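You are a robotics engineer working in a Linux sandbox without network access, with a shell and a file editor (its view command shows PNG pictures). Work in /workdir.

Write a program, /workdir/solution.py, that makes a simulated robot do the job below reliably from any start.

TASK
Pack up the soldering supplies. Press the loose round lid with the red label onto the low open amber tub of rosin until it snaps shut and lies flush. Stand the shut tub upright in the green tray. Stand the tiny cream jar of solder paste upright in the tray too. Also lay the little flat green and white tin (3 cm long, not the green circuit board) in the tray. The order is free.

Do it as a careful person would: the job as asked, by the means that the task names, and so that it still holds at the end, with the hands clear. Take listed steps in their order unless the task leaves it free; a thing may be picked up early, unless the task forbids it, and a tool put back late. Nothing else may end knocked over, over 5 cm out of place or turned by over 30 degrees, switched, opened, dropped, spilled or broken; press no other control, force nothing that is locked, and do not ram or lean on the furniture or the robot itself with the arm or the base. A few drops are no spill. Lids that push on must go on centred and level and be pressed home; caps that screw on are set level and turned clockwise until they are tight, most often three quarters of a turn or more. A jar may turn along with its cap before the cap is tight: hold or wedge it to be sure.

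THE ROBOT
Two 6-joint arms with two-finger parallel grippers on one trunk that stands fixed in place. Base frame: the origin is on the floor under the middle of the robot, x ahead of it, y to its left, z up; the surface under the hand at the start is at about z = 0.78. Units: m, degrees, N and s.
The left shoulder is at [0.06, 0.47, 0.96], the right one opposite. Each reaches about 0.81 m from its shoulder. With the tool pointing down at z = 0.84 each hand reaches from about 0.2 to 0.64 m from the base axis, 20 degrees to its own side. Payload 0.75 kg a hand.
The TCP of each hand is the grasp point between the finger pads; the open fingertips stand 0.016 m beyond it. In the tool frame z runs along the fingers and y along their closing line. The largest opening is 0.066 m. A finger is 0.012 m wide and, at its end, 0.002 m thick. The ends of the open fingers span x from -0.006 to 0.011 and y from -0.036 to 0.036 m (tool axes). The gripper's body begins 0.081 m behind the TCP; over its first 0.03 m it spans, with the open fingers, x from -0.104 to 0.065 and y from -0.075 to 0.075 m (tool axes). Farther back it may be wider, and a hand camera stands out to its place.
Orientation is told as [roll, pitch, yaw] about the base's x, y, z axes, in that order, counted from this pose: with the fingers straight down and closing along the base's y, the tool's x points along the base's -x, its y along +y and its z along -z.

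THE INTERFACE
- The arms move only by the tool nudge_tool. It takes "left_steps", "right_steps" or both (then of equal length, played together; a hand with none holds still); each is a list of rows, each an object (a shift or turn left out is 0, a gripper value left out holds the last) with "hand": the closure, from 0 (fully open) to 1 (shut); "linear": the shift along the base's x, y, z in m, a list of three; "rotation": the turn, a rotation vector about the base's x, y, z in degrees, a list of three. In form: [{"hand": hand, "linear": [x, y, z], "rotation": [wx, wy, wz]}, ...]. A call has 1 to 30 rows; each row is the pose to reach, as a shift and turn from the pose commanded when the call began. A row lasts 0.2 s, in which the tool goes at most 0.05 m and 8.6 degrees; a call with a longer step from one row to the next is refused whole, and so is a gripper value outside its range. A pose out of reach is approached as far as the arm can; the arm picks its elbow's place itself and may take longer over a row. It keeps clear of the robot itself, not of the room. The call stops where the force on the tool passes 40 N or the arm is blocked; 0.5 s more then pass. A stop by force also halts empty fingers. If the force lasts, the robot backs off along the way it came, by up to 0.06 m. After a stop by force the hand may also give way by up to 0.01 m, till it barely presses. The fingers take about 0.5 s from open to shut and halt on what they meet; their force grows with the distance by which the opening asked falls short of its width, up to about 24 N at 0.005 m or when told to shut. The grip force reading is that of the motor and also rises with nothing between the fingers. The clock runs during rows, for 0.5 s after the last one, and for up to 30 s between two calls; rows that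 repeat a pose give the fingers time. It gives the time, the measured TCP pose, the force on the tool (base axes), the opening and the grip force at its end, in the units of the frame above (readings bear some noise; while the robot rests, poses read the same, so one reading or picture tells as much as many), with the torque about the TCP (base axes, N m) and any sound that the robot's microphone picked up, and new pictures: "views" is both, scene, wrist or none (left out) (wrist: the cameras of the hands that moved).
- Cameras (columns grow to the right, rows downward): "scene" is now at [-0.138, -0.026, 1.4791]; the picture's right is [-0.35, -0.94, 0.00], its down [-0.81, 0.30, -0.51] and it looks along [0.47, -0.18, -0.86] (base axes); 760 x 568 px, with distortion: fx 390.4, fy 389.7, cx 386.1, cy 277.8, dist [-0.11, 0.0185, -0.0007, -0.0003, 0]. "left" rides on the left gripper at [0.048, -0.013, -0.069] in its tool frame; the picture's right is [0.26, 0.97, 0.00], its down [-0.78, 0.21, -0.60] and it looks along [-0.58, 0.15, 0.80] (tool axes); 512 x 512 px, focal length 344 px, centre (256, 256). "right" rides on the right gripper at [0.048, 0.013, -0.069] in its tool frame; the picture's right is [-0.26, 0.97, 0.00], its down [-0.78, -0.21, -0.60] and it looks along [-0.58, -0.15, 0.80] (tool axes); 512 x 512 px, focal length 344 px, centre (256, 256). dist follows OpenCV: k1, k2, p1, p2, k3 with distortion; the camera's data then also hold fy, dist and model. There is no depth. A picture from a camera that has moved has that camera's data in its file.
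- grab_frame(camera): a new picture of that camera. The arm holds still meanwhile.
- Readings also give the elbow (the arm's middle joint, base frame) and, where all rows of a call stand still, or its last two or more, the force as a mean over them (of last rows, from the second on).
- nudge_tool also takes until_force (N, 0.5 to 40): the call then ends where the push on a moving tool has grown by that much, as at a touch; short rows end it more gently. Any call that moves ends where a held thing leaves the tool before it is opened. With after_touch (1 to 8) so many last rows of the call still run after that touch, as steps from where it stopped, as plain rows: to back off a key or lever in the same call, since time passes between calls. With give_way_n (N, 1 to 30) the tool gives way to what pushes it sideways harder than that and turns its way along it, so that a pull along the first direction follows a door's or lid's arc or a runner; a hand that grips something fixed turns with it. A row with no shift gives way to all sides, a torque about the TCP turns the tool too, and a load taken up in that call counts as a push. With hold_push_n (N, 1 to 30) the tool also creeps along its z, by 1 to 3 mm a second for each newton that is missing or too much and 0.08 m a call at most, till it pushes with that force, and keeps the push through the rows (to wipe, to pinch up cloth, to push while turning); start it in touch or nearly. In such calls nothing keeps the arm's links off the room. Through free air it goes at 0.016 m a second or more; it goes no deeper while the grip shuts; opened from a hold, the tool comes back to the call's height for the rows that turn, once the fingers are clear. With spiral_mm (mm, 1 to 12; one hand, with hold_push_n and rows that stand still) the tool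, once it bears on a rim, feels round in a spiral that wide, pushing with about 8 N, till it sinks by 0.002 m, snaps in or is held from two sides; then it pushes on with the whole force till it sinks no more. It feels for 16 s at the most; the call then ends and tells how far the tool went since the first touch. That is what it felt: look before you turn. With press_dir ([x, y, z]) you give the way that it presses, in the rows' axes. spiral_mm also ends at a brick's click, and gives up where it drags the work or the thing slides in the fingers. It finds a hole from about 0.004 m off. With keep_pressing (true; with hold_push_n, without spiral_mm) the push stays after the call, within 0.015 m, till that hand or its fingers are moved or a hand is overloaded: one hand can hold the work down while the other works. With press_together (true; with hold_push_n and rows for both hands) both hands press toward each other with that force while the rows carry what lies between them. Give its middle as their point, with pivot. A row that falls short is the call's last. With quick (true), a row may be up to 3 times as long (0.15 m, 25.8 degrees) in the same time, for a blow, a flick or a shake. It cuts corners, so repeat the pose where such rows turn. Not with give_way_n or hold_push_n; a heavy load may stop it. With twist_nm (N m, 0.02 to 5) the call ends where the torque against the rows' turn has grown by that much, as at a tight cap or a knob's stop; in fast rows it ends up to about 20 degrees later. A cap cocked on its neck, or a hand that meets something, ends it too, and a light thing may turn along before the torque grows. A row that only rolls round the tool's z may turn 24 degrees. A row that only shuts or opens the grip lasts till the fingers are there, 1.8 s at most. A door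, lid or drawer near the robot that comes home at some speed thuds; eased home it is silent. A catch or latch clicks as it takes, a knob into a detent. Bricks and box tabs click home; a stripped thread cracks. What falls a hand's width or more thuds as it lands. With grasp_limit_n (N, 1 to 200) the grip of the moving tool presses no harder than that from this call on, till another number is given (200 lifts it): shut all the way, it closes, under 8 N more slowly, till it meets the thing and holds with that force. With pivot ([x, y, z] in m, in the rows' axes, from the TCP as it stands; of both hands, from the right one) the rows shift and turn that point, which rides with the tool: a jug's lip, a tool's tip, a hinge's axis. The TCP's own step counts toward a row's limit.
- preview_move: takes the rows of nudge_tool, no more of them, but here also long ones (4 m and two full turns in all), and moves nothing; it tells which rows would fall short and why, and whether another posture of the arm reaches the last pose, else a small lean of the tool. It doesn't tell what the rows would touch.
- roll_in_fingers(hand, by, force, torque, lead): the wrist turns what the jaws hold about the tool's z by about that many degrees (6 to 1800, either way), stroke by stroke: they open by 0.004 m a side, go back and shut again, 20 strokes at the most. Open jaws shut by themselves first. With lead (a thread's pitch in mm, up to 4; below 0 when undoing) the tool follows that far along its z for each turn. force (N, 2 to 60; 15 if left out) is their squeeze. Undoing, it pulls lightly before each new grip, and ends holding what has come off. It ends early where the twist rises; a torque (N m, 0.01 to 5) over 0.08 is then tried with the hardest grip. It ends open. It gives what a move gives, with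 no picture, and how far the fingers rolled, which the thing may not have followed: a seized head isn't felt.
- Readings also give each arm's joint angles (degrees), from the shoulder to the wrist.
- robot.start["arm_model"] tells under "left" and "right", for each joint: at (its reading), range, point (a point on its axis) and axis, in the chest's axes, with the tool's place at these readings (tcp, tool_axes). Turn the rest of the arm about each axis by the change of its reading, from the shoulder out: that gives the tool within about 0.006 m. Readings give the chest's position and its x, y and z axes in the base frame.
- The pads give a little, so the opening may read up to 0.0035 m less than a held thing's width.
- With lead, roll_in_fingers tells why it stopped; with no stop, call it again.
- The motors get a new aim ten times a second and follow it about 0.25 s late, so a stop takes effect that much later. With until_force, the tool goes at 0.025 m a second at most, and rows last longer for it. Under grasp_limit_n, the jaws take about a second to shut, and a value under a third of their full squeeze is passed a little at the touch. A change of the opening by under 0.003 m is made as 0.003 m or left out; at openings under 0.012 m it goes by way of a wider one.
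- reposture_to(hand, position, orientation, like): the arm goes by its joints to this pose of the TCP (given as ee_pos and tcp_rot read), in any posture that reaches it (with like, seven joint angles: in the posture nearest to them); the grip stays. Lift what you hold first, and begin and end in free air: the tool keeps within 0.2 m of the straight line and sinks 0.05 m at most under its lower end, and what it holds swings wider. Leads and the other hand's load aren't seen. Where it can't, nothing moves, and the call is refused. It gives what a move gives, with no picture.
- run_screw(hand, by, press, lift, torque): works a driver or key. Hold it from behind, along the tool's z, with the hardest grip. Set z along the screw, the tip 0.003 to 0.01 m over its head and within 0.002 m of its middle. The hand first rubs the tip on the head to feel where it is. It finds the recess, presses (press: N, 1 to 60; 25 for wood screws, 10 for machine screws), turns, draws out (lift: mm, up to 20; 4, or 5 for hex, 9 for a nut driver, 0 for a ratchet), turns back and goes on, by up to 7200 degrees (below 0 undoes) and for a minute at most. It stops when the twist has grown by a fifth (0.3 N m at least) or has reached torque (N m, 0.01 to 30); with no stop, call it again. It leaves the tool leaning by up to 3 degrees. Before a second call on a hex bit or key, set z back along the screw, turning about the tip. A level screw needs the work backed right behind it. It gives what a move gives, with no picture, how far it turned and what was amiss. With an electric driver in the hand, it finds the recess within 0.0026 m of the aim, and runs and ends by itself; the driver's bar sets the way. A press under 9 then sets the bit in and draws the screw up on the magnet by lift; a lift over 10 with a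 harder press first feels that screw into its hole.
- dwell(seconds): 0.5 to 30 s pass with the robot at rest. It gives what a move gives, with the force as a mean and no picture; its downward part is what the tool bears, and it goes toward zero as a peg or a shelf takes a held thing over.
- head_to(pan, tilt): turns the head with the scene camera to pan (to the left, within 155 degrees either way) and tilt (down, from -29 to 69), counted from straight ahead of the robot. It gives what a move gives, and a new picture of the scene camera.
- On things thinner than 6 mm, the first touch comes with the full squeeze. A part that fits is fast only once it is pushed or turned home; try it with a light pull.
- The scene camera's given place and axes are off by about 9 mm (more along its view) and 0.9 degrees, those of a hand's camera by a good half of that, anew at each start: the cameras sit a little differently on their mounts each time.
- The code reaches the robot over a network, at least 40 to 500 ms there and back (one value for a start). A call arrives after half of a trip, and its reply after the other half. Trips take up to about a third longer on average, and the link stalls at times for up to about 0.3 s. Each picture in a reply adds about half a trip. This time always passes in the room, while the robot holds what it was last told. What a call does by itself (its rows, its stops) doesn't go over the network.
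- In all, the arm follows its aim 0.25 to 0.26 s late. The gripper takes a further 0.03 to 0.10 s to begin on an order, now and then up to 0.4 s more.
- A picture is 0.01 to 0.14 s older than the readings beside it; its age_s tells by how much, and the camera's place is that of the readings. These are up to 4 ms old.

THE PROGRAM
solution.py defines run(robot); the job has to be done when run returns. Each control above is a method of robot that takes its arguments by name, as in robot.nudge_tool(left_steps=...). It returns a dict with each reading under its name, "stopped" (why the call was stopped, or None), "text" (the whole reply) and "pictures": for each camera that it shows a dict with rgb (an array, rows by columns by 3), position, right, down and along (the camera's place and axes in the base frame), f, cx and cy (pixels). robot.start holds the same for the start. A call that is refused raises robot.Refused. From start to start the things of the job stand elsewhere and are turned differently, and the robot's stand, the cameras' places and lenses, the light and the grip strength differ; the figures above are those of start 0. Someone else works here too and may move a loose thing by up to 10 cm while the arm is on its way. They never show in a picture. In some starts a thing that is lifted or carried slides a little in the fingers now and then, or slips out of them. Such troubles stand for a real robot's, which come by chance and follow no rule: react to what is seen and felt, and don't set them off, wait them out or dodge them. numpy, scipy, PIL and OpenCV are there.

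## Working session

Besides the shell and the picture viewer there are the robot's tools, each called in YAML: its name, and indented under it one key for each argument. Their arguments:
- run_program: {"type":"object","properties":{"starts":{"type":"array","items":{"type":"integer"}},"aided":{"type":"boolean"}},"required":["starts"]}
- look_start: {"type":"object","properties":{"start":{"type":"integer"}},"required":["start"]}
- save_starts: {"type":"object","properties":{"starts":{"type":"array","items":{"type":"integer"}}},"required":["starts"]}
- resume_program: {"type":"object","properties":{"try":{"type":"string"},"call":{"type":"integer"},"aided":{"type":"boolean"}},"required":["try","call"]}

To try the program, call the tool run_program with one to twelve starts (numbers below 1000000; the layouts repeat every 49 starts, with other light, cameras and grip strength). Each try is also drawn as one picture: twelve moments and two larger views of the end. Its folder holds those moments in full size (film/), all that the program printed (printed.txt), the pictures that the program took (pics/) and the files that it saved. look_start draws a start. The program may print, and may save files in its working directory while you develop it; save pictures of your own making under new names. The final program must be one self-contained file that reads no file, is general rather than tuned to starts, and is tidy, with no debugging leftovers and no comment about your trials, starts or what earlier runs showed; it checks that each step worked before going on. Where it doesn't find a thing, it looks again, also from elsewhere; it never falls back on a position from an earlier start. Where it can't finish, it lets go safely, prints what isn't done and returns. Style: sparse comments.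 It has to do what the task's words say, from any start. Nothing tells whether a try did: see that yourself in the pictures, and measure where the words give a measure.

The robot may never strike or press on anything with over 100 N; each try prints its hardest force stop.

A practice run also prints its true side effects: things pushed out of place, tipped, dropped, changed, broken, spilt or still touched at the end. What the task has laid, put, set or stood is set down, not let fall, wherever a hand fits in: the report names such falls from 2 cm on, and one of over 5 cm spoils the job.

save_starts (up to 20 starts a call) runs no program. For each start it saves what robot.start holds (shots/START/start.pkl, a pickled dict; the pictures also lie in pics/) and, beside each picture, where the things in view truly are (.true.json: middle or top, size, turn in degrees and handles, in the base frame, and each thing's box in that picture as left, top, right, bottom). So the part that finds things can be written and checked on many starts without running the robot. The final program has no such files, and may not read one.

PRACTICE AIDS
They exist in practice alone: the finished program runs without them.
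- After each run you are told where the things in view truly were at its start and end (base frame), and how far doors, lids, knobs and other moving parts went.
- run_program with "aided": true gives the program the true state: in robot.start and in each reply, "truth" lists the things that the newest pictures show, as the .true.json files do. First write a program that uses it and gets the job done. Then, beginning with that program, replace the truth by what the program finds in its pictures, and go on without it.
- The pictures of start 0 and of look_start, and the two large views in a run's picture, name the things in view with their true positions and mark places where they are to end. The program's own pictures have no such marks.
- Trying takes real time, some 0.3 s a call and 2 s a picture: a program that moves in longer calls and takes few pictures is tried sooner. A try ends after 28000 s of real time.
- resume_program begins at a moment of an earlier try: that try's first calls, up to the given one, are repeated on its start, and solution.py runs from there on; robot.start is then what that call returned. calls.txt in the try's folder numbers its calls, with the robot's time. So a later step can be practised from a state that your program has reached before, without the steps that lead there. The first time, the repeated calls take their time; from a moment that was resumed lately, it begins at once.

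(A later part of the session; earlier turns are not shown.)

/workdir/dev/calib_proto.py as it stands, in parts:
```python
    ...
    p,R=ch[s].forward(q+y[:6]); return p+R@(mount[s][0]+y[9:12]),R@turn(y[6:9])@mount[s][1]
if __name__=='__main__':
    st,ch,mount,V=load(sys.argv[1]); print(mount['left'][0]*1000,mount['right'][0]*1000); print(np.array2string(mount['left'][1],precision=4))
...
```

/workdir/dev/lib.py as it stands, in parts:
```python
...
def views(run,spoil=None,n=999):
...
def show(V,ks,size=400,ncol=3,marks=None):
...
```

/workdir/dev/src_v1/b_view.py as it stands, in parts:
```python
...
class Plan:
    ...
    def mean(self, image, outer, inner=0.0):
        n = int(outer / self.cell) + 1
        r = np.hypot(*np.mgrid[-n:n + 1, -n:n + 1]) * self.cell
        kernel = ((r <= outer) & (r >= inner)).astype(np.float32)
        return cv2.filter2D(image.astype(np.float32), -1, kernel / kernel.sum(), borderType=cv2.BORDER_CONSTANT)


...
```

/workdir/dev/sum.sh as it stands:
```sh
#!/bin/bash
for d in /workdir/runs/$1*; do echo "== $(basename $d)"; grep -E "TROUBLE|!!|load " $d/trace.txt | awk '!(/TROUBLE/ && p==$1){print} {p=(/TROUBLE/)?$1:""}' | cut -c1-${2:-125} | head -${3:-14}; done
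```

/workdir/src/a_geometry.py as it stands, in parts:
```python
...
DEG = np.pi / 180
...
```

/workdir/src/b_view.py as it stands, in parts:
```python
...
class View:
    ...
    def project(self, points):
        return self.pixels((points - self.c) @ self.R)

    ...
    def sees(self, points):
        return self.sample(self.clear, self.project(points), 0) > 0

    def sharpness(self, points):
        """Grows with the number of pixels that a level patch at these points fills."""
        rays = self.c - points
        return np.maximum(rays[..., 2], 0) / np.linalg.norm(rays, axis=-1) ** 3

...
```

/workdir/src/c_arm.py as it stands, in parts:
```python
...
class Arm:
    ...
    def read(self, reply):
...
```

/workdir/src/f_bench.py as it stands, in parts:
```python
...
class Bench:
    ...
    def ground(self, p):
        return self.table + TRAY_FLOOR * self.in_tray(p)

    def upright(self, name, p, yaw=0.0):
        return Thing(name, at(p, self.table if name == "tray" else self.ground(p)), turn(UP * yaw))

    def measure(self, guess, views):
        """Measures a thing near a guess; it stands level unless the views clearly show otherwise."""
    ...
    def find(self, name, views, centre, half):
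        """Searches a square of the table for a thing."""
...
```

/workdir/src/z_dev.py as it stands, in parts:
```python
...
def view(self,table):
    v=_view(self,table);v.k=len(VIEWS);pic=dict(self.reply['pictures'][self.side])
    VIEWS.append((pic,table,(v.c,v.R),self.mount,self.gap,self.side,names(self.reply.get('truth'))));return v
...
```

run_program:
  starts: [20,117,224,175,131,216,228]

```text
start 20: the program ran to its end; ended at 464 s after 208 calls; force stops 0; side effects: none; picture: runs/036_start20/film.png
truly, at the start (base frame, m): rosin tub middle [0.492, 0.004, 0.791], turned -100.0 degrees; solder wick tin middle [0.41, -0.032, 0.783], turned -140.0 degrees; finished tray top [0.367, -0.255, 0.784], turned -156.0 degrees; solder paste jar middle [0.35, -0.09, 0.795], turned -90.0 degrees; lid middle [0.38, 0.05, 0.784], turned -90.0 degrees; lid middle [0.35, -0.09, 0.807], turned -90.0 degrees; tray for finished repairs middle [0.367, -0.255, 0.793], turned -156.0 degrees; soldering iron middle [0.615, 0.026, 0.811], turned 0.0 degrees; iron rest middle [0.615, 0.035, 0.8], turned -90.0 degrees; speaker board middle [0.575, -0.1, 0.781], turned -90.0 degrees; iron cord middle [0.602, 0.298, 0.786]; yellow cloth middle [0.761, -0.334, 0.783], its own corners [[0.68, -0.262, 0.787], [0.69, -0.409, 0.783], [0.837, -0.404, 0.784], [0.824, -0.261, 0.783]], 100% lying open
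truly, at the end (base frame, m): rosin tub middle [0.357, -0.22, 0.795], turned -129.0 degrees; solder wick tin middle [0.376, -0.271, 0.787], turned 178.0 degrees; finished tray top [0.372, -0.255, 0.784], turned -156.0 degrees; solder paste jar middle [0.394, -0.313, 0.799], turned -45.0 degrees; lid middle [0.394, -0.313, 0.811], turned -45.0 degrees; tray for finished repairs middle [0.372, -0.255, 0.793], turned -156.0 degrees; lid middle [0.357, -0.22, 0.804], turned -112.0 degrees; iron cord middle [0.602, 0.298, 0.786]; SIM adapter middle [0.682, 0.323, 0.781], turned 4.0 degrees; station heat knob middle [0.699, 0.314, 0.807], turned to -120.0 degrees (shut -120.0, open 120.0)
truly, parts that move: station heat knob turns from -120 (shut) to 120 (open) degrees: -120 at the start, -120 to -120 on the way, -120 at the end; station power switch turns from -10 (shut) to 10 (open) degrees: -10 at the start, -10 to -10 on the way, -10 at the end; top drawer slides from 0 (shut) to 273 (open) mm: 0 at the start, 0 to 0 on the way, 0 at the end
Trying again: the tin is not where it was.

start 117: the program ran to its end; ended at 387 s after 181 calls; force stops 0; side effects: none; picture: runs/036_start117/film.png
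truly, at the start (base frame, m): rosin tub middle [0.464, 0.088, 0.791], turned 115.0 degrees; solder wick tin middle [0.413, -0.104, 0.783], turned 152.0 degrees; finished tray top [0.393, -0.24, 0.784], turned -53.0 degrees; solder paste jar middle [0.3, -0.04, 0.795], turned -90.0 degrees; lid middle [0.3, -0.04, 0.807], turned -90.0 degrees; lid middle [0.33, 0.1, 0.784], turned -90.0 degrees; tray for finished repairs middle [0.393, -0.24, 0.793], turned -53.0 degrees; soldering iron middle [0.565, 0.076, 0.811], turned 0.0 degrees; speaker board middle [0.525, -0.05, 0.781], turned -90.0 degrees; iron rest middle [0.565, 0.085, 0.8], turned -90.0 degrees; brass wool middle [0.675, 0.05, 0.794]; brass wool pot middle [0.675, 0.05, 0.795], turned -90.0 degrees; yellow cloth middle [0.711, -0.284, 0.783], its own corners [[0.63, -0.212, 0.787], [0.64, -0.359, 0.783], [0.787, -0.354, 0.784], [0.774, -0.211, 0.783]], 100% lying open; screw dish middle [0.695, 0.15, 0.787], turned -90.0 degrees; iron cord middle [0.552, 0.348, 0.786]; spare battery middle [0.722, -0.125, 0.782], turned 94.0 degrees
truly, at the end (base frame, m): rosin tub middle [0.431, -0.213, 0.795], turned 25.0 degrees; solder wick tin middle [0.378, -0.253, 0.787], turned 122.0 degrees; finished tray top [0.392, -0.241, 0.784], turned -53.0 degrees; solder paste jar middle [0.341, -0.277, 0.799], turned -119.0 degrees; lid middle [0.341, -0.277, 0.811], turned -119.0 degrees; tray for finished repairs middle [0.392, -0.241, 0.793], turned -53.0 degrees; lid middle [0.431, -0.213, 0.804], turned -176.0 degrees; iron cord middle [0.552, 0.348, 0.786]; station heat knob middle [0.649, 0.364, 0.807], turned to -120.0 degrees (shut -120.0, open 120.0); SIM adapter middle [0.632, 0.373, 0.781], turned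 4.0 degrees; plastic card middle [0.666, 0.406, 0.78], turned -178.0 degrees; sticker film middle [0.678, 0.453, 0.781], turned -166.0 degrees; soldering station middle [0.688, 0.344, 0.805], turned -148.0 degrees; soldering iron middle [0.565, 0.076, 0.811], turned 0.0 degrees
truly, parts that move: station heat knob turns from -120 (shut) to 120 (open) degrees: -120 at the start, -120 to -120 on the way, -120 at the end

start 224: the program ran to its end; ended at 436 s after 209 calls; force stops 0; side effects: none; picture: runs/036_start224/film.png
truly, at the start (base frame, m): rosin tub middle [0.457, 0.106, 0.791], turned -86.0 degrees; solder wick tin middle [0.405, 0.041, 0.783], turned 47.0 degrees; finished tray top [0.416, -0.142, 0.784], turned 162.0 degrees; solder paste jar middle [0.3, 0.01, 0.795], turned -90.0 degrees; lid middle [0.3, 0.01, 0.807], turned -90.0 degrees; lid middle [0.33, 0.15, 0.784], turned -90.0 degrees; tray for finished repairs middle [0.416, -0.142, 0.793], turned 162.0 degrees; soldering iron middle [0.565, 0.126, 0.811], turned 0.0 degrees; speaker board middle [0.525, 0.0, 0.781], turned -90.0 degrees; iron rest middle [0.565, 0.135, 0.8], turned -90.0 degrees
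truly, at the end (base frame, m): rosin tub middle [0.429, -0.103, 0.795], turned -143.0 degrees; solder wick tin middle [0.412, -0.16, 0.787], turned -28.0 degrees; finished tray top [0.416, -0.142, 0.784], turned 162.0 degrees; solder paste jar middle [0.4, -0.199, 0.799], turned -90.0 degrees; lid middle [0.4, -0.199, 0.811], turned -90.0 degrees; iron cord middle [0.552, 0.398, 0.786]; tray for finished repairs middle [0.416, -0.142, 0.793], turned 162.0 degrees; station heat knob middle [0.649, 0.414, 0.807], turned to -120.0 degrees (shut -120.0, open 120.0); lid middle [0.429, -0.103, 0.804], turned -148.0 degrees; plastic card middle [0.665, 0.457, 0.78], turned -178.0 degrees; soldering iron middle [0.565, 0.126, 0.811], turned 0.0 degrees; soldering station middle [0.688, 0.394, 0.805], turned -148.0 degrees; sticker film middle [0.678, 0.504, 0.781], turned -166.0 degrees; iron rest middle [0.565, 0.135, 0.8], turned -90.0 degrees
truly, parts that move: station heat knob turns from -120 (shut) to 120 (open) degrees: -120 at the start, -120 to -120 on the way, -120 at the end

start 175: the program ran to its end; ended at 419 s after 205 calls; force stops 0; side effects: none; picture: runs/036_start175/film.png
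truly, at the start (base frame, m): rosin tub middle [0.457, 0.106, 0.791], turned -86.0 degrees; solder wick tin middle [0.405, 0.041, 0.783], turned 47.0 degrees; finished tray top [0.416, -0.142, 0.784], turned 162.0 degrees; solder paste jar middle [0.3, 0.01, 0.795], turned -90.0 degrees; lid middle [0.3, 0.01, 0.807], turned -90.0 degrees; lid middle [0.33, 0.15, 0.784], turned -90.0 degrees; tray for finished repairs middle [0.416, -0.142, 0.793], turned 162.0 degrees; speaker board middle [0.525, 0.0, 0.781], turned -90.0 degrees; soldering iron middle [0.565, 0.126, 0.811], turned 0.0 degrees; iron rest middle [0.565, 0.135, 0.8], turned -90.0 degrees; iron cord middle [0.552, 0.398, 0.786]; brass wool middle [0.675, 0.1, 0.794]; brass wool pot middle [0.675, 0.1, 0.795], turned -90.0 degrees
truly, at the end (base frame, m): rosin tub middle [0.428, -0.103, 0.795], turned -142.0 degrees; solder wick tin middle [0.413, -0.16, 0.787], turned 47.0 degrees; finished tray top [0.416, -0.142, 0.784], turned 162.0 degrees; solder paste jar middle [0.4, -0.202, 0.799], turned -90.0 degrees; lid middle [0.4, -0.202, 0.811], turned -90.0 degrees; iron cord middle [0.552, 0.398, 0.786]; tray for finished repairs middle [0.416, -0.142, 0.793], turned 162.0 degrees; station heat knob middle [0.649, 0.414, 0.807], turned to -120.0 degrees (shut -120.0, open 120.0); lid middle [0.428, -0.103, 0.804], turned -149.0 degrees; SIM adapter middle [0.632, 0.423, 0.781], turned 4.0 degrees; soldering iron middle [0.565, 0.126, 0.811], turned 0.0 degrees; plastic card middle [0.666, 0.456, 0.78], turned -178.0 degrees; soldering station middle [0.688, 0.394, 0.805], turned -148.0 degrees; sticker film middle [0.678, 0.503, 0.781], turned -166.0 degrees; iron rest middle [0.565, 0.135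, 0.8], turned -90.0 degrees
truly, parts that move: station heat knob turns from -120 (shut) to 120 (open) degrees: -120 at the start, -120 to -120 on the way, -120 at the end; top drawer slides from 0 (shut) to 273 (open) mm: 0 at the start, 0 to 0 on the way, 0 at the end

start 131: the program ran to its end; ended at 387 s after 179 calls; force stops 0; side effects: none; picture: runs/036_start131/film.png
truly, at the start (base frame, m): rosin tub middle [0.397, 0.072, 0.791], turned 85.0 degrees; solder wick tin middle [0.314, 0.04, 0.783], turned 158.0 degrees; finished tray top [0.413, -0.21, 0.784], turned 170.0 degrees; solder paste jar middle [0.25, -0.04, 0.795], turned -90.0 degrees; lid middle [0.28, 0.1, 0.784], turned -90.0 degrees; tray for finished repairs middle [0.413, -0.21, 0.793], turned 170.0 degrees; lid middle [0.25, -0.04, 0.807], turned -90.0 degrees; soldering iron middle [0.515, 0.076, 0.811], turned 0.0 degrees; iron rest middle [0.515, 0.085, 0.8], turned -90.0 degrees; speaker board middle [0.475, -0.05, 0.781], turned -90.0 degrees; iron cord middle [0.502, 0.348, 0.786]; brass wool middle [0.625, 0.05, 0.794]; brass wool pot middle [0.625, 0.05, 0.795], turned -90.0 degrees; screw dish middle [0.645, 0.15, 0.787], turned -90.0 degrees; yellow cloth middle [0.661, -0.284, 0.783], its own corners [[0.58, -0.212, 0.787], [0.59, -0.359, 0.783], [0.737, -0.354, 0.784], [0.724, -0.211, 0.783]], 100% lying open; spare battery middle [0.672, -0.125, 0.782], turned 94.0 degrees
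truly, at the end (base frame, m): rosin tub middle [0.423, -0.167, 0.795], turned 39.0 degrees; solder wick tin middle [0.409, -0.227, 0.787], turned 159.0 degrees; finished tray top [0.413, -0.21, 0.784], turned 170.0 degrees; solder paste jar middle [0.401, -0.272, 0.799], turned -90.0 degrees; lid middle [0.401, -0.272, 0.811], turned -90.0 degrees; iron cord middle [0.502, 0.348, 0.786]; tray for finished repairs middle [0.413, -0.21, 0.793], turned 170.0 degrees; lid middle [0.423, -0.167, 0.804], turned -125.0 degrees; station heat knob middle [0.599, 0.364, 0.807], turned to -120.0 degrees (shut -120.0, open 120.0); SIM adapter middle [0.582, 0.373, 0.781], turned 4.0 degrees; plastic card middle [0.616, 0.406, 0.78], turned -178.0 degrees; sticker film middle [0.628, 0.454, 0.781], turned -166.0 degrees; soldering station middle [0.638, 0.344, 0.805], turned -148.0 degrees; SIM adapter middle [0.646, 0.496, 0.78], turned -147.0 degrees; connector strip middle [0.67, 0.461, 0.781], turned -165.0 degrees; yellow cloth middle [0.661, -0.284, 0.783], its own corners [[0.58, -0.212, 0.787], [0.59, -0.359, 0.783], [0.737, -0.354, 0.784], [0.724, -0.211, 0.783]], 100% lying open
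truly, parts that move: station heat knob turns from -120 (shut) to 120 (open) degrees: -120 at the start, -120 to -120 on the way, -120 at the end

start 216: the program ran to its end; ended at 374 s after 184 calls; force stops 0; side effects: none; picture: runs/036_start216/film.png
truly, at the start (base frame, m): rosin tub middle [0.492, 0.004, 0.791], turned -100.0 degrees; solder wick tin middle [0.41, -0.032, 0.783], turned -140.0 degrees; finished tray top [0.367, -0.255, 0.784], turned -156.0 degrees; solder paste jar middle [0.35, -0.09, 0.795], turned -90.0 degrees; charging socket middle [0.605, 0.645, 0.781], turned -80.0 degrees; tray for finished repairs middle [0.367, -0.255, 0.793], turned -156.0 degrees; charging socket middle [0.595, 0.826, 0.781], turned -40.0 degrees; lid middle [0.35, -0.09, 0.807], turned -90.0 degrees; USB cable plug middle [0.668, 0.828, 0.898], turned -92.0 degrees; USB cable plug middle [0.689, 0.83, 0.863], turned -100.0 degrees; USB cable plug middle [0.71, 0.818, 0.859], turned -90.0 degrees; flux syringe middle [0.678, 0.842, 0.789], turned -155.0 degrees; USB cable middle [0.689, 0.838, 1.101]; USB cable middle [0.712, 0.834, 1.096]; speaker board middle [0.575, -0.1, 0.781], turned -90.0 degrees; USB cable plug middle [0.731, 0.874, 0.848], turned -92.0 degrees
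truly, at the end (base frame, m): rosin tub middle [0.352, -0.212, 0.795], turned -99.0 degrees; solder wick tin middle [0.376, -0.272, 0.787], turned -79.0 degrees; finished tray top [0.37, -0.255, 0.784], turned -156.0 degrees; solder paste jar middle [0.393, -0.312, 0.799], turned -45.0 degrees; lid middle [0.393, -0.312, 0.811], turned -45.0 degrees; tray for finished repairs middle [0.37, -0.255, 0.793], turned -156.0 degrees; lid middle [0.352, -0.212, 0.804], turned -82.0 degrees; iron cord middle [0.602, 0.298, 0.786]; SIM adapter middle [0.682, 0.323, 0.781], turned 4.0 degrees; station heat knob middle [0.699, 0.314, 0.807], turned to -120.0 degrees (shut -120.0, open 120.0)
truly, parts that move: station heat knob turns from -120 (shut) to 120 (open) degrees: -120 at the start, -120 to -120 on the way, -120 at the end; top drawer slides from 0 (shut) to 273 (open) mm: 0 at the start, 0 to 0 on the way, 0 at the end

start 228: the program ran to its end; ended at 374 s after 189 calls; force stops 0; side effects: none; picture: runs/036_start228/film.png
truly, at the start (base frame, m): rosin tub middle [0.368, 0.009, 0.791], turned -117.0 degrees; solder wick tin middle [0.327, -0.064, 0.783], turned -139.0 degrees; finished tray top [0.337, -0.268, 0.784], turned 69.0 degrees; solder paste jar middle [0.25, -0.09, 0.795], turned -90.0 degrees; lid middle [0.25, -0.09, 0.807], turned -90.0 degrees; lid middle [0.28, 0.05, 0.784], turned -90.0 degrees; soldering iron middle [0.515, 0.026, 0.811], turned 0.0 degrees; speaker board middle [0.475, -0.1, 0.781], turned -90.0 degrees; iron rest middle [0.515, 0.035, 0.8], turned -90.0 degrees; tray for finished repairs middle [0.337, -0.268, 0.793], turned 69.0 degrees; brass wool middle [0.625, 0.0, 0.794];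 yellow cloth middle [0.661, -0.334, 0.783], its own corners [[0.58, -0.262, 0.787], [0.59, -0.409, 0.783], [0.737, -0.404, 0.784], [0.724, -0.261, 0.783]], 100% lying open; brass wool pot middle [0.625, 0.0, 0.795], turned -90.0 degrees; screw dish middle [0.645, 0.1, 0.787], turned -90.0 degrees; iron cord middle [0.502, 0.298, 0.786]
truly, at the end (base frame, m): rosin tub middle [0.378, -0.282, 0.795], turned -150.0 degrees; solder wick tin middle [0.32, -0.261, 0.787], turned -169.0 degrees; finished tray top [0.337, -0.268, 0.784], turned 69.0 degrees; solder paste jar middle [0.278, -0.247, 0.799], turned -164.0 degrees; lid middle [0.378, -0.282, 0.804], turned -119.0 degrees; lid middle [0.278, -0.247, 0.811], turned -164.0 degrees; tray for finished repairs middle [0.337, -0.268, 0.793], turned 69.0 degrees; iron cord middle [0.502, 0.298, 0.786]; station heat knob middle [0.599, 0.314, 0.807], turned to -120.0 degrees (shut -120.0, open 120.0); SIM adapter middle [0.582, 0.323, 0.781], turned 4.0 degrees; plastic card middle [0.616, 0.356, 0.78], turned -178.0 degrees; sticker film middle [0.628, 0.404, 0.781], turned -166.0 degrees; SIM adapter middle [0.646, 0.446, 0.78], turned -147.0 degrees; soldering station middle [0.638, 0.294, 0.805], turned -148.0 degrees; connector strip middle [0.669, 0.411, 0.781], turned -165.0 degrees; yellow cloth middle [0.661, -0.334, 0.783], its own corners [[0.58, -0.262, 0.787], [0.59, -0.409, 0.783], [0.737, -0.404, 0.784], [0.724, -0.261, 0.783]], 100% lying open
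truly, parts that move: station heat knob turns from -120 (shut) to 120 (open) degrees: -120 at the start, -120 to -120 on the way, -120 at the end; station power switch turns from -10 (shut) to 10 (open) degrees: -10 at the start, -10 to -10 on the way, -10 at the end
```

```bash
cd /workdir && dev/sum.sh 036 140 8; grep -n -B14 -A6 "TROUBLE" runs/036_start20/trace.txt | cut -c1-200 | head -60
```

```text
== 036_start117
  [133] load [ 2.5 -0.  16.1] lean 0.3 <lid [284.2 -21.2 814.2] yaw -9 lean 0.0>
  [142] load [ 2.5 -0.  16. ] lean 0.3 <lid [296.4  -4.7 797.5] yaw -10 lean 0.3>
 [143] !! None snap [298.   -8.2 816.3] 0.0604
== 036_start131
  [135] load [ 3.3 -0.1 16.7] lean 0.3 <lid [282.2 -23.4 813. ] yaw -4 lean 0.3>
  [143] load [ 3.3 -0.1 16.7] lean 0.4 <lid [296.7  -5.5 797.4] yaw -5 lean 0.2>
 [144] !! None snap [298.2  -9.6 815.6] 0.0608
== 036_start175
  [163] load [ 3.2 -0.1 16.1] lean 0.3 <lid [290.1 -21.7 812.8] yaw -13 lean 0.2>
  [170] load [ 3.1 -0.1 16.3] lean 0.3 <lid [303.2  -5.  798.4] yaw -14 lean 0.5>
 [171] !! None snap [305.4  -8.9 816.1] 0.061
== 036_start20
 [75] pick(right, tin) TROUBLE the tin is not where it was
  [159] load [ 3.7 -0.1 16. ] lean 0.4 <lid [327.2 -34.3 816.7] yaw -7 lean 0.3>
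  [172] load [ 3.6 -0.1 16.1] lean 0.4 <lid [343.  -20.4 799.2] yaw -7 lean 0.2>
 [173] !! None snap [344.1 -25.7 819. ] 0.0629
== 036_start216
  [136] load [ 5.2 -0.3 15.5] lean 0.7 <lid [337.4 -44.3 816.1] yaw -6 lean 0.2>
  [143] load [ 5.2 -0.3 15.6] lean 0.8 <lid [351.9 -27.1 798.6] yaw -7 lean 0.1>
 [144] !! None snap [354.6 -33.1 817.9] 0.0615
== 036_start224
  [164] load [ 3.3 -0.1 15.4] lean 0.7 <lid [283.9 -21.3 814.2] yaw -14 lean 0.3>
  [172] load [ 3.3 -0.1 15.5] lean 0.7 <lid [297.9  -3.8 798.6] yaw -13 lean 0.1>
 [173] !! None snap [300.2  -9.3 817.2] 0.0608
== 036_start228
  [133] load [  2.7   0.   16.7] lean 0.6 <lid [333.7 -25.3 813.6] yaw 3 lean 0.7>
  [142] load [  2.6   0.   16.8] lean 0.6 <lid [345.1  -6.7 797.6] yaw 3 lean 0.1>
 [143] !! None snap [347.5 -11.4 818.6] 0.0616
84-[68] pack(tin)
85- [68] pick(right, tin)
86-  [69] set_gap(0.066) None n=1  p [ 351.4 -286.9  951.5] gap 0.0659 F [10.  8. -1.]
87-  [69] grasp_for(right, <tin [411.1 -30.9 781.1] yaw 40 lean 0.0>) -> (R(h40,t8),0.035)
88-  [70] move([404.4 -36.5 868.5], R(h40,t8)) None n=1  err [ 0.   0.2  2.3] F [-13. -19.  -1.]
89-  [71] measure(<tin [411.1 -30.9 781.1] yaw 40 lean 0.0>, (view24)) -> <tin [410.9 -31.2 781.1] yaw 40 lean 0.0>
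90-  [71] grasp_for(right, <tin [410.9 -31.2 781.1] yaw 40 lean 0.0>) -> (R(h40,t8),0.035)
91-  [72] set_gap(0.035) None n=1  p [405.  -36.3 871. ] gap 0.035 F [-6. -9.  1.]
92-  [73] move([406.9 -34.6 843.5], R(h40,t8)) None n=1  err [-2.9 -1.1 -1.6] F [-1.  0.  5.]
93-  [74] move([409.9 -32.  815.5], R(h40,t8), 0.008) None n=1  err [-0.  -1.1  2.7] F [-14. -15.   2.]
94-  [74] settle([409.9 -32.  815.5], R(h40,t8), 0.003) True n=0  err [-0.  -1.1  2.7] F [-14. -15.   2.]
95-  [75] measure(<tin [410.9 -31.2 781.1] yaw 40 lean 0.0>, (view25)) -> None
96-   [75] cand (0.3907,[391.9 -87.2 781.1],0.7854)
97-  [75] find(tin, (view25), [410.9 -31.2 781.1], 0.12) -> None
98: [75] pick(right, tin) TROUBLE the tin is not where it was
99:[75] pack(tin) TROUBLE the tin is not where it was
100-[75] free_hand(left)
101- [76] set_gap(0.066) None n=1  p [  328.7   420.5  1004.4] gap 0.0659 F [ 2. -0.  0.]
102-[76] free_hand(right)
103- [77] move([410.7 -32.3 861.1], R(h40,t8), 0.005) None n=1  err [ 1.9  0.4 -2.6] F [-1. -1. -9.]
104- [77] settle([410.7 -32.3 861.1], R(h40,t8), 0.003) True n=0  err [ 1.9  0.4 -2.6] F [-1. -1. -9.]
105- [78] set_gap(0.066) None n=1  p [412.3 -30.8 859.2] gap 0.0659 F [ 2.  4. -7.]
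```

View /workdir/runs/036_start20/film.png

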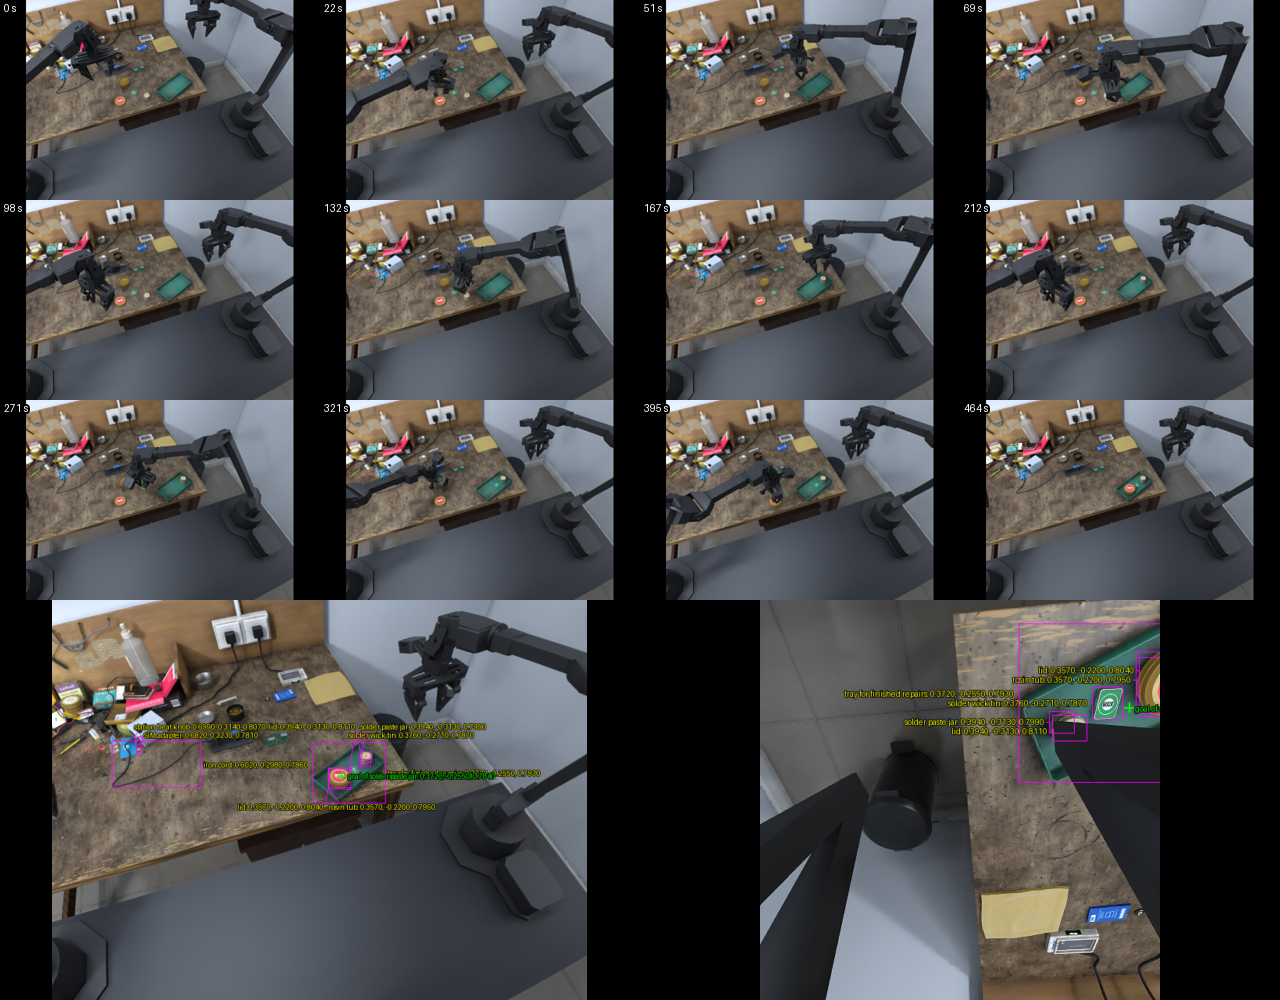

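```bash
cd /workdir && cat > /tmp/t.py <<'EOF'
exec(open('/workdir/dev/lib.py').read())
V=views('036_start20')
print(len(V))
show(V,[24,25,26,len(V)-3,len(V)-2,len(V)-1],420,3)
EOF
python3 /tmp/t.py; grep -n "tin\b" runs/036_start20/trace.txt | grep -E "find|measure" | cut -c1-200 | head -20; grep -n "<tray" runs/036_start20/trace.txt | grep find | cut -c1-200; tail -42 runs/036_start20/trace.txt | cut -c1-190
```

```text
50
35:  [44] measure(<tin [411.  -31.  781.1] yaw 45 lean 0.0>, (view14,view15,view16,view17,view18,view19)) -> <tin [411.1 -30.9 781.1] yaw 40 lean 0.0>
36: [44] find(tin, (view14,view15,view16,view17,view18,view19), [420. -40.], 0.34) -> <tin [411.1 -30.9 781.1] yaw 40 lean 0.0>
89:  [71] measure(<tin [411.1 -30.9 781.1] yaw 40 lean 0.0>, (view24)) -> <tin [410.9 -31.2 781.1] yaw 40 lean 0.0>
95:  [75] measure(<tin [410.9 -31.2 781.1] yaw 40 lean 0.0>, (view25)) -> None
97:  [75] find(tin, (view25), [410.9 -31.2 781.1], 0.12) -> None
123:  [93] measure(<tin [392.  -88.  781.1] yaw 45 lean 0.0>, (view26,view27,view28,view29,view30,view31)) -> <tin [392.1 -88.  781.1] yaw 42 lean 0.0>
124: [93] find(tin, (view26,view27,view28,view29,view30,view31), [420. -40.], 0.34) -> <tin [392.1 -88.  781.1] yaw 42 lean 0.0>
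145:  [100] measure(<tin [392.1 -88.  781.1] yaw 42 lean 0.0>, (view34)) -> <tin [391.7 -88.7 781.1] yaw 42 lean 0.0>
151:  [104] measure(<tin [391.7 -88.7 781.1] yaw 42 lean 0.0>, (view35)) -> <tin [391.3 -88.7 781.1] yaw 43 lean 0.0>
184:   [121] measure(<tin [ 377.3 -270.8  785.1] yaw 0 lean 0.0>, (view36,view37)) -> <tin [ 376.9 -270.5  785.1] yaw -2 lean 0.0>
185:  [121] find(tin, (view36,view37), [ 373.3 -253.8  781.1], 0.12) -> <tin [ 376.9 -270.5  785.1] yaw -2 lean 0.0>
302:   [205] measure(<tin [ 376.7 -270.5  785.1] yaw 0 lean 0.0>, (view48,view49)) -> <tin [ 376.7 -270.6  785.1] yaw -2 lean 0.0>
303:  [205] find(tin, (view48,view49), [ 372.7 -254.5  781.1], 0.12) -> <tin [ 376.7 -270.6  785.1] yaw -2 lean 0.0>
30: [44] find(tray, (view14,view15,view16,view17,view18,view19), [420. -40.], 0.34) -> <tray [ 367.4 -255.   781.1] yaw 114 lean 0.0>
80:  [68] find(tray, (view22,view23), [ 367.4 -255.   781.1], 0.19) -> <tray [ 367.8 -254.1  781.1] yaw 114 lean 0.0>
119: [93] find(tray, (view26,view27,view28,view29,view30,view31), [420. -40.], 0.34) -> <tray [ 367.5 -254.7  781.1] yaw 114 lean 0.0>
136:  [97] find(tray, (view32,view33), [ 367.5 -254.7  781.1], 0.19) -> <tray [ 367.8 -254.1  781.1] yaw 114 lean 0.0>
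179:  [121] find(tray, (view36,view37), [ 367.8 -254.1  781.1], 0.19) -> <tray [ 373.3 -253.8  781.1] yaw 114 lean 0.0>
297:  [205] find(tray, (view48,view49), [ 373.3 -253.8  781.1], 0.19) -> <tray [ 372.7 -254.5  781.1] yaw 114 lean 0.0>
  [188] move([345.3 -19.9 824.3], R(h58,t0), 0.004) None n=1  err [ 0.1 -0.1  0.3] F [-2. -1.  5.]
  [188] settle([345.3 -19.9 824.3], R(h58,t0), (0.0012,0.0004,0.0015)) True n=0  err [ 0.1 -0.1  0.3] F [-2. -1.  5.]
  [189] move([345.3 -19.9 804.3], R(h58,t0), 0.003) None n=1  err [-0.4  0.3  0.7] F [ 3.  3.  6.]
  [189] settle([345.3 -19.9 804.3], R(h58,t0), (0.0015,0.002,0.0025), 5) True n=0  err [-0.4  0.3  0.7] F [ 3.  3.  6.]
  [190] grip 0.0621 [344.5 -20.2 804.6]
 [190] place_for() -> ([ 359.4 -216.2  808.6],R(h43,t0),0.066)
 [190] ferry(right, [ 359.4 -216.2  808.6], R(h43,t0))
  [191] move([344.5 -20.2 842.6], R(h58,t0), 0.005) None n=1  err [ 2.4  0.2 -2.2] F [ 0. -1. -9.]
  [191] settle([344.5 -20.2 842.6], R(h58,t0), 0.003) True n=0  err [ 2.4  0.2 -2.2] F [ 0. -1. -9.]
  [192] move([ 359.4 -216.2  842.6], R(h43,t0), 0.012) None n=1  err [-1.6  1.7  3.8] F [12. 12. -5.]
  [193] settle([ 359.4 -216.2  842.6], R(h43,t0), 0.003) True n=1  err [-0.2 -0.8  0.4] F [-1.  0.  5.]
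 [193] set_down(right, [ 359.4 -216.2  808.6], R(h43,t0), 0.066)
  [194] move([ 359.4 -216.2  814.6], R(h43,t0), 0.005) None n=1  err [-2.1 -0.5 -0.5] F [ 2.  3.  5.]
  [196] settle([ 359.4 -216.2  814.6], R(h43,t0), 0.002) True n=2  err [-0.6  0.8  0.1] F [ 4.  2.  3.]
  [197] move([ 359.4 -216.2  808.6], R(h43,t0), 0.003) None n=1  err [-1.1  0.2  0.3] F [-11. -10.   9.]
  [197] settle([ 359.4 -216.2  808.6], R(h43,t0), (0.005,0.005,0.0015), 2) True n=0  err [-1.1  0.2  0.3] F [-11. -10.   9.]
  [198] set_gap(0.066) None n=1  p [ 358.6 -217.6  807.1] gap 0.0659 F [-8. -7.  6.]
  [199] move([ 358.6 -217.6  839.3], R(h43,t0), 0.005) None n=1  err [ 1.1  0.3  1.1] F [  0.  -1. -11.]
  [199] settle([ 358.6 -217.6  839.3], R(h43,t0), 0.003) True n=0  err [ 1.1  0.3  1.1] F [  0.  -1. -11.]
  [200] move([ 358.5 -216.3  854.3], R(h43,t0), 0.008) None n=1  err [ 0.1  0.6  0.6] F [ -1.  -1. -10.]
 [200] look_in_tray()
  [201] move([ 358.2 -215.8  861.1], R(h43,t0), 0.005) None n=1  err [-0.5  0.3 -0.3] F [ -2.  -1. -10.]
  [201] settle([ 358.2 -215.8  861.1], R(h43,t0), 0.003) True n=0  err [-0.5  0.3 -0.3] F [ -2.  -1. -10.]
  [202] move([ 339.3 -257.3  952.5], R(h6,t8)) None n=1  err [ 0.3  0.7 -1. ] F [ 0.  0. -9.]
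  [204] move([ 357.9 -284.3  952.5], R(h63,t8)) None n=1  err [-0.8 -1.2 -0.6] F [10.  7. -0.]
   [205] cand (0.6581,[ 371.3 -255.8  781.1],2.094)
   [205] measure(<tray [ 371.3 -255.8  781.1] yaw 120 lean 0.0>, (view48,view49)) -> <tray [ 372.7 -254.5  781.1] yaw 114 lean 0.0>
  [205] find(tray, (view48,view49), [ 373.3 -253.8  781.1], 0.19) -> <tray [ 372.7 -254.5  781.1] yaw 114 lean 0.0>
   [205] cand (0.7278,[ 393.7 -311.5  785.1],0)
   [205] measure(<jar [ 393.7 -311.5  785.1] yaw 0 lean 0.0>, (view48,view49)) -> <jar [ 394.2 -312.2  785.1] yaw 0 lean 0.0>
  [205] find(jar, (view48,view49), [ 372.7 -254.5  781.1], 0.12) -> <jar [ 394.2 -312.2  785.1] yaw 0 lean 0.0>
   [205] cand (0.7307,[ 376.7 -270.5  785.1],0)
   [205] measure(<tin [ 376.7 -270.5  785.1] yaw 0 lean 0.0>, (view48,view49)) -> <tin [ 376.7 -270.6  785.1] yaw -2 lean 0.0>
  [205] find(tin, (view48,view49), [ 372.7 -254.5  781.1], 0.12) -> <tin [ 376.7 -270.6  785.1] yaw -2 lean 0.0>
   [205] cand (0.8069,[ 356.7 -218.5  785.1],0)
   [205] measure(<shut tub [ 356.7 -218.5  785.1] yaw 0 lean 0.0>, (view48,view49)) -> <shut tub [ 357.2 -218.4  785.1] yaw 0 lean 0.0>
  [205] find(shut tub, (view48,view49), [ 372.7 -254.5  781.1], 0.12) -> <shut tub [ 357.2 -218.4  785.1] yaw 0 lean 0.0>
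[205] free_hand(left)
 [206] set_gap(0.066) None n=1  p [  329.    418.5  1009.4] gap 0.0659 F [ 2.  0. -0.]
[206] free_hand(right)
 [207] set_gap(0.066) None n=1  p [ 357.9 -286.1  951.9] gap 0.0659 F [ 8.  6. -2.]
[208] move([ 330.  -420.  1001.1], R(h10,t0)) None n=1  err [-1.1  2.2 -0. ] F [ 13.   4.   3.]
```

View /tmp/a.png

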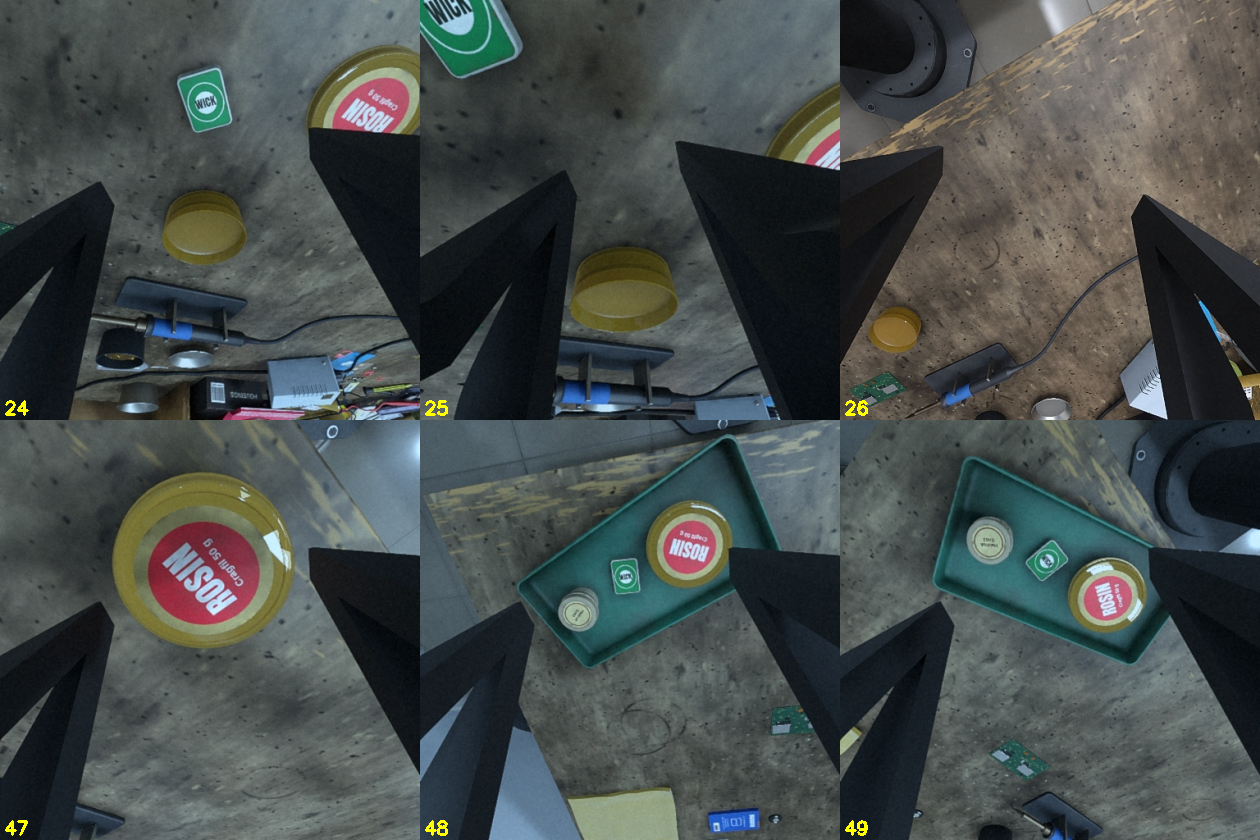

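```bash
cd /workdir && sed -n 152,180p runs/036_start20/trace.txt | cut -c1-190; grep -n "<tray" runs/036_start216/trace.txt | grep find | cut -c1-200; for d in runs/029* runs/036*; do echo $d $(grep "<tray" $d/trace.txt | grep find | sed 's/.*<tray \[//; s/781\.[0-9]*\].*//; s/7[78][0-9]\.[0-9 ]*\].*/;/' | tr '\n' ' '); done
```

```text
  [105] move([389.1 -86.2 806.5], R(h132,t0), 0.004) None n=1  err [ 0.8 -1.   1. ] F [-10. -14.   3.]
  [105] settle([389.1 -86.2 806.5], R(h132,t0), (0.0012,0.001,0.0015)) True n=0  err [ 0.8 -1.   1. ] F [-10. -14.   3.]
  [106] move([389.1 -86.2 797.3], R(h132,t0), 0.003) None n=1  err [ 1.1  1.5 -0. ] F [ 1.  3.  8.]
  [106] settle([389.1 -86.2 797.3], R(h132,t0), (0.0015,0.002,0.0008), 5) True n=0  err [ 1.1  1.5 -0. ] F [ 1.  3.  8.]
  [107] grip 0.0281 [387.2 -86.6 797.3]
 [107] place_for() -> ([ 375.3 -266.2  801.3],R(h88,t0),0.0401)
 [107] ferry(right, [ 375.3 -266.2  801.3], R(h88,t0))
  [108] move([387.2 -86.6 844.3], R(h133,t0), 0.005) None n=1  err [-0.6 -4.  -1.7] F [-1. -2. -8.]
  [109] settle([387.2 -86.6 844.3], R(h133,t0), 0.003) True n=1  err [-0.1 -0.2  0.5] F [14. 17. -4.]
  [110] move([ 375.3 -266.2  844.3], R(h88,t0), 0.012) None n=1  err [ 0.4  1.9  2.4] F [ 9.  7. -7.]
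  [110] settle([ 375.3 -266.2  844.3], R(h88,t0), 0.003) True n=0  err [ 0.4  1.9  2.4] F [ 9.  7. -7.]
 [110] set_down(right, [ 375.3 -266.2  801.3], R(h88,t0), 0.0401)
  [111] move([ 375.3 -266.2  807.3], R(h88,t0), 0.005) None n=1  err [-0.1  2.9 -3. ] F [ 2.  2.  6.]
  [112] settle([ 375.3 -266.2  807.3], R(h88,t0), 0.002) True n=1  err [-0.3 -0.7  0.6] F [ 8.  5. -7.]
  [113] move([ 375.3 -266.2  801.3], R(h88,t0), 0.003) None n=1  err [-0.8  0.9  0.3] F [ 1. -1. 12.]
  [113] settle([ 375.3 -266.2  801.3], R(h88,t0), (0.005,0.005,0.0015), 2) True n=0  err [-0.8  0.9  0.3] F [ 1. -1. 12.]
  [114] set_gap(0.0401) None n=1  p [ 374.  -266.6  801.6] gap 0.0399 F [-4. -2. 11.]
  [115] move([ 374.  -266.6  821.5], R(h88,t0), 0.005) None n=1  err [ 0.7 -1.3  0. ] F [ -2.  -1. -10.]
  [115] settle([ 374.  -266.6  821.5], R(h88,t0), 0.003) True n=0  err [ 0.7 -1.3  0. ] F [ -2.  -1. -10.]
  [116] move([ 374.7 -268.3  836.5], R(h88,t1), 0.008) None n=1  err [-0.7 -1.2 -0.9] F [ -2.   0. -10.]
 [116] look_in_tray()
  [117] move([ 375.8 -269.   861.1], R(h88,t1), 0.005) None n=1  err [-0.2  0.5  0.3] F [ -1.   0. -10.]
  [117] settle([ 375.8 -269.   861.1], R(h88,t1), 0.003) True n=0  err [-0.2  0.5  0.3] F [ -1.   0. -10.]
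  [118] move([ 333.8 -257.9  952.5], R(h6,t8)) None n=1  err [ 0.7  2.6  1.1] F [-0.  0. -8.]
  [120] move([ 352.6 -284.8  952.5], R(h64,t8)) None n=1  err [ 0.2 -0.4  2.8] F [ 9.  7. -3.]
   [121] cand (0.6559,[ 373.8 -256.1  781.1],2.094)
   [121] measure(<tray [ 373.8 -256.1  781.1] yaw 120 lean 0.0>, (view36,view37)) -> <tray [ 373.3 -253.8  781.1] yaw 114 lean 0.0>
  [121] find(tray, (view36,view37), [ 367.8 -254.1  781.1], 0.19) -> <tray [ 373.3 -253.8  781.1] yaw 114 lean 0.0>
   [121] cand (0.7093,[ 394.3 -311.8  785.1],0)
30: [44] find(tray, (view14,view15,view16,view17,view18,view19), [420. -40.], 0.34) -> <tray [ 367.7 -254.5  780.2] yaw 114 lean 0.0>
80:  [68] find(tray, (view22,view23), [ 367.7 -254.5  780.2], 0.19) -> <tray [ 368.2 -254.9  780.2] yaw 114 lean 0.0>
123:  [94] find(tray, (view26,view27), [ 368.2 -254.9  780.2], 0.19) -> <tray [ 371.1 -254.3  780.2] yaw 114 lean 0.0>
241:  [181] find(tray, (view38,view39), [ 371.1 -254.3  780.2], 0.19) -> <tray [ 370.8 -254.   780.2] yaw 114 lean 0.0>
runs/029_start12 388.7 -183.7 ; 388.7 -184.2 ; 389.2 -184.1 ; 387. -178.7 ; 387.1 -178.9 ;
runs/029_start13 417.4 -169.1 ; 417.7 -168.9 ; 417.6 -168.8 ; 417. -169. ;
runs/029_start15 438.5 -224.2 ; 438.5 -224.2 ; 438.3 -226.4 ; 438.1 -226.1 ;
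runs/029_start16 333.1 -176. ; 333.4 -176.6 ; 332.3 -171.3 ; 332.5 -171.6 ;
runs/029_start18 460.8 -153.8 ; 460.6 -153.8 ; 460.8 -153.7 ; 461. -153.7 ;
runs/029_start19 395.7 -240.3 ; 395.7 -240.8 ; 398.4 -244.7 ; 398.3 -244.4 ;
runs/029_start20
runs/029_start4 419.3 -222.1 ; 418.8 -222.2 ; 420.9 -220. ; 421.3 -220.3 ;
runs/036_start117 395.2 -240.3 ; 395.2 -240.3 ; 394.4 -240.8 ; 394.1 -240.6 ;
runs/036_start131 411.5 -212.1 ; 411.8 -213. ; 411.5 -212.8 ; 411.6 -212.8 ;
runs/036_start175 421.3 -143.9 ; 418.8 -143.6 ; 419.3 -143.4 ; 419. -143.4 ;
runs/036_start20 367.4 -255. 367.8 -254.1 367.5 -254.7 367.8 -254.1 373.3 -253.8 372.7 -254.5
runs/036_start216 367.7 -254.5 ; 368.2 -254.9 ; 371.1 -254.3 ; 370.8 -254. ;
runs/036_start224 418.2 -142.5 ; 418.8 -142.3 ; 418.8 -142.6 ; 419.1 -142.5 ;
runs/036_start228 340.6 -267.2 ; 340.6 -267.1 ; 340.7 -267.2 ; 340.6 -266.8 ;
```

```bash
cd /workdir && cat > dev/spoil.py <<'EOF'
exec(open('/workdir/dev/lib.py').read())
import re,warnings
warnings.simplefilter('ignore')
rng=np.random.default_rng(0)
def gain(g,noise=0,blur=0,both=False):
    def f(rgb,side):
        if side=='left' and not both: return rgb
        x=rgb.astype(np.float32)
        if blur: x=cv2.GaussianBlur(x,(0,0),blur)
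        return np.clip(x*g+rng.normal(0,noise+1e-9,x.shape),0,255).astype(np.uint8)
    return f
class B(Bench):
    def __init__(s,table): s.table=table;s.things={};s.tray_yaw=0.0
def replay(run,spoil):
    V=views(run,spoil);b=B(V[-1].table);out=[]
    for line in open(glob.glob(f'/workdir/runs/{run}*/trace.txt')[0]):
        m=re.match(r'( *)\[\d+\] (find|measure)\((.*?), \((view.*?)\)(.*)\) -> <(.*?) \[(.*?)\] yaw (\S+)',line)
        if not m: continue
        ks=[int(k) for k in re.findall(r'\d+',m[4])];p=np.array(m[7].split(),float)/1000;name=m[6];yaw=float(m[8])*DEG
        vs=[V[k] for k in ks]
        if m[2]=='find':
            c=np.array(re.search(r'\[(.*?)\]',m[5])[1].split(),float)/1000;half=float(m[5].split(',')[-1])
            t=b.find(name,vs,c,half)
            if name=='tray': b.things['tray']=b.upright('tray',p,yaw)
        elif len(ks)==1: t=b.measure(b.upright(name,p+[0.001,0.0005,0],yaw),vs)
        else: continue
        out.append((name,m[2],ks[0],None if t is None else np.linalg.norm(t.p-p)*1000))
    return V,out
if __name__=='__main__':
  for run in sys.argv[2:]:
    for label,sp in eval(sys.argv[1]):
        V,out=replay(run,sp)
        lev=np.median([v.ground.mean() for v in V[7:14]])
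        print(run,label,f'level {lev:.0f}','n',len(out),'bad',[(n,k[0],v,None if e is None else round(e,1)) for n,k,v,e in out if e is None or e>(3 if n=='tray' else 1.0)],flush=True)
EOF
python3 - <<'EOF'
exec(open('/workdir/dev/lib.py').read())
for run in ['036_start117','036_start224','036_start175','036_start131','036_start216','036_start228']:
    V=views(run,n=14);print(run,V[0].wood,V[8].wood)
EOF
(python3 dev/spoil.py "[('x1.5',gain(1.5)),('x2',gain(2.0)),('x0.4',gain(0.4,2)),('blur',gain(1,1,1.5))]" 036_start228 029_start16 > /tmp/o1 2>&1 &  python3 dev/spoil.py "[('x1.5',gain(1.5)),('x2',gain(2.0)),('x0.4',gain(0.4,2)),('blur',gain(1,1,1.5))]" 036_start216 029_start13 >/tmp/o2 2>&1; wait); cat /tmp/o1 /tmp/o2
```

```text
036_start117 [ 218.  188.  162.] [ 123.  107.   91.]
036_start224 [ 51.  42.  32.] [ 114.   96.   78.]
036_start175 [ 157.  139.  120.] [ 121.  109.   94.]
036_start131 [ 106.   94.   79.] [ 74.  56.  42.]
036_start216 [ 115.  101.   93.] [ 110.   99.   91.]
036_start228 [ 114.  100.   90.] [ 113.  101.   92.]
036_start228 x1.5 level 153 n 26 bad [('jar', 'f', 14, None)]
036_start228 x2 level 198 n 26 bad [('jar', 'f', 14, None), ('jar', 'm', 20, None), ('jar', 'f', 22, None), ('jar', 'f', 26, None), ('jar', 'f', 38, None)]
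036_start228 x0.4 level 41 n 26 bad []
036_start228 blur level 103 n 26 bad [('tin', 'f', 26, np.float64(1.3)), ('tin', 'f', 38, np.float64(3.3))]
029_start16 x1.5 level 141 n 26 bad []
029_start16 x2 level 183 n 26 bad [('jar', 'f', 14, None)]
029_start16 x0.4 level 38 n 26 bad []
029_start16 blur level 95 n 26 bad [('tin', 'f', 26, np.float64(2.2)), ('tin', 'f', 38, np.float64(2.0))]
036_start216 x1.5 level 139 n 26 bad []
036_start216 x2 level 178 n 26 bad [('jar', 'f', 14, None), ('tub', 'f', 14, np.float64(1.7)), ('jar', 'f', 26, None)]
036_start216 x0.4 level 38 n 26 bad []
036_start216 blur level 94 n 26 bad []
029_start13 x1.5 level 147 n 26 bad [('jar', 'f', 14, None), ('jar', 'f', 22, None), ('jar', 'f', 26, None), ('jar', 'f', 38, None)]
029_start13 x2 level 185 n 26 bad [('jar', 'f', 14, None), ('jar', 'f', 22, None), ('jar', 'f', 26, None), ('jar', 'f', 38, None)]
029_start13 x0.4 level 41 n 26 bad []
029_start13 blur level 100 n 26 bad []
```

```bash
cd /workdir && cat > /tmp/t.py <<'EOF'
exec(open('/workdir/dev/lib.py').read())
def crop(v,p,half=0.035,size=240):
    c=v.project(p);r=int(half*v.focal/np.linalg.norm(p-v.c))
    im=cv2.getRectSubPix(v.rgb,(2*r,2*r),tuple(map(float,c)));return cv2.resize(im,(size,size),interpolation=cv2.INTER_CUBIC)
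rows=[]
for run,p in (('036_start117',[0.3,-0.04,0.80]),('036_start175',[0.3,0.01,0.8]),('036_start228',[0.25,-0.09,0.8])):
    V=views(run,n=22);p=np.array(p)
    ks=[k for k in range(22) if V[k].sees(p[None])[0]]
    L=sorted([k for k in ks if V[k].side=='left'],key=lambda k:-V[k].sharpness(p))[:3]
    R=[k for k in (19,20,21) if k in ks]
    r=[crop(V[k],p) for k in L+R][:6]
    while len(r)<6:r.append(r[0]*0)
    rows.append(np.hstack(r));print(run,L,R)
cv2.imwrite('/tmp/a.png',np.vstack(rows)[...,::-1])
EOF
python3 /tmp/t.py
```

```text
036_start117 [16, 5] [19, 20, 21]
036_start175 [4, 5, 16] [19, 20, 21]
036_start228 [5] [19, 20, 21]
```

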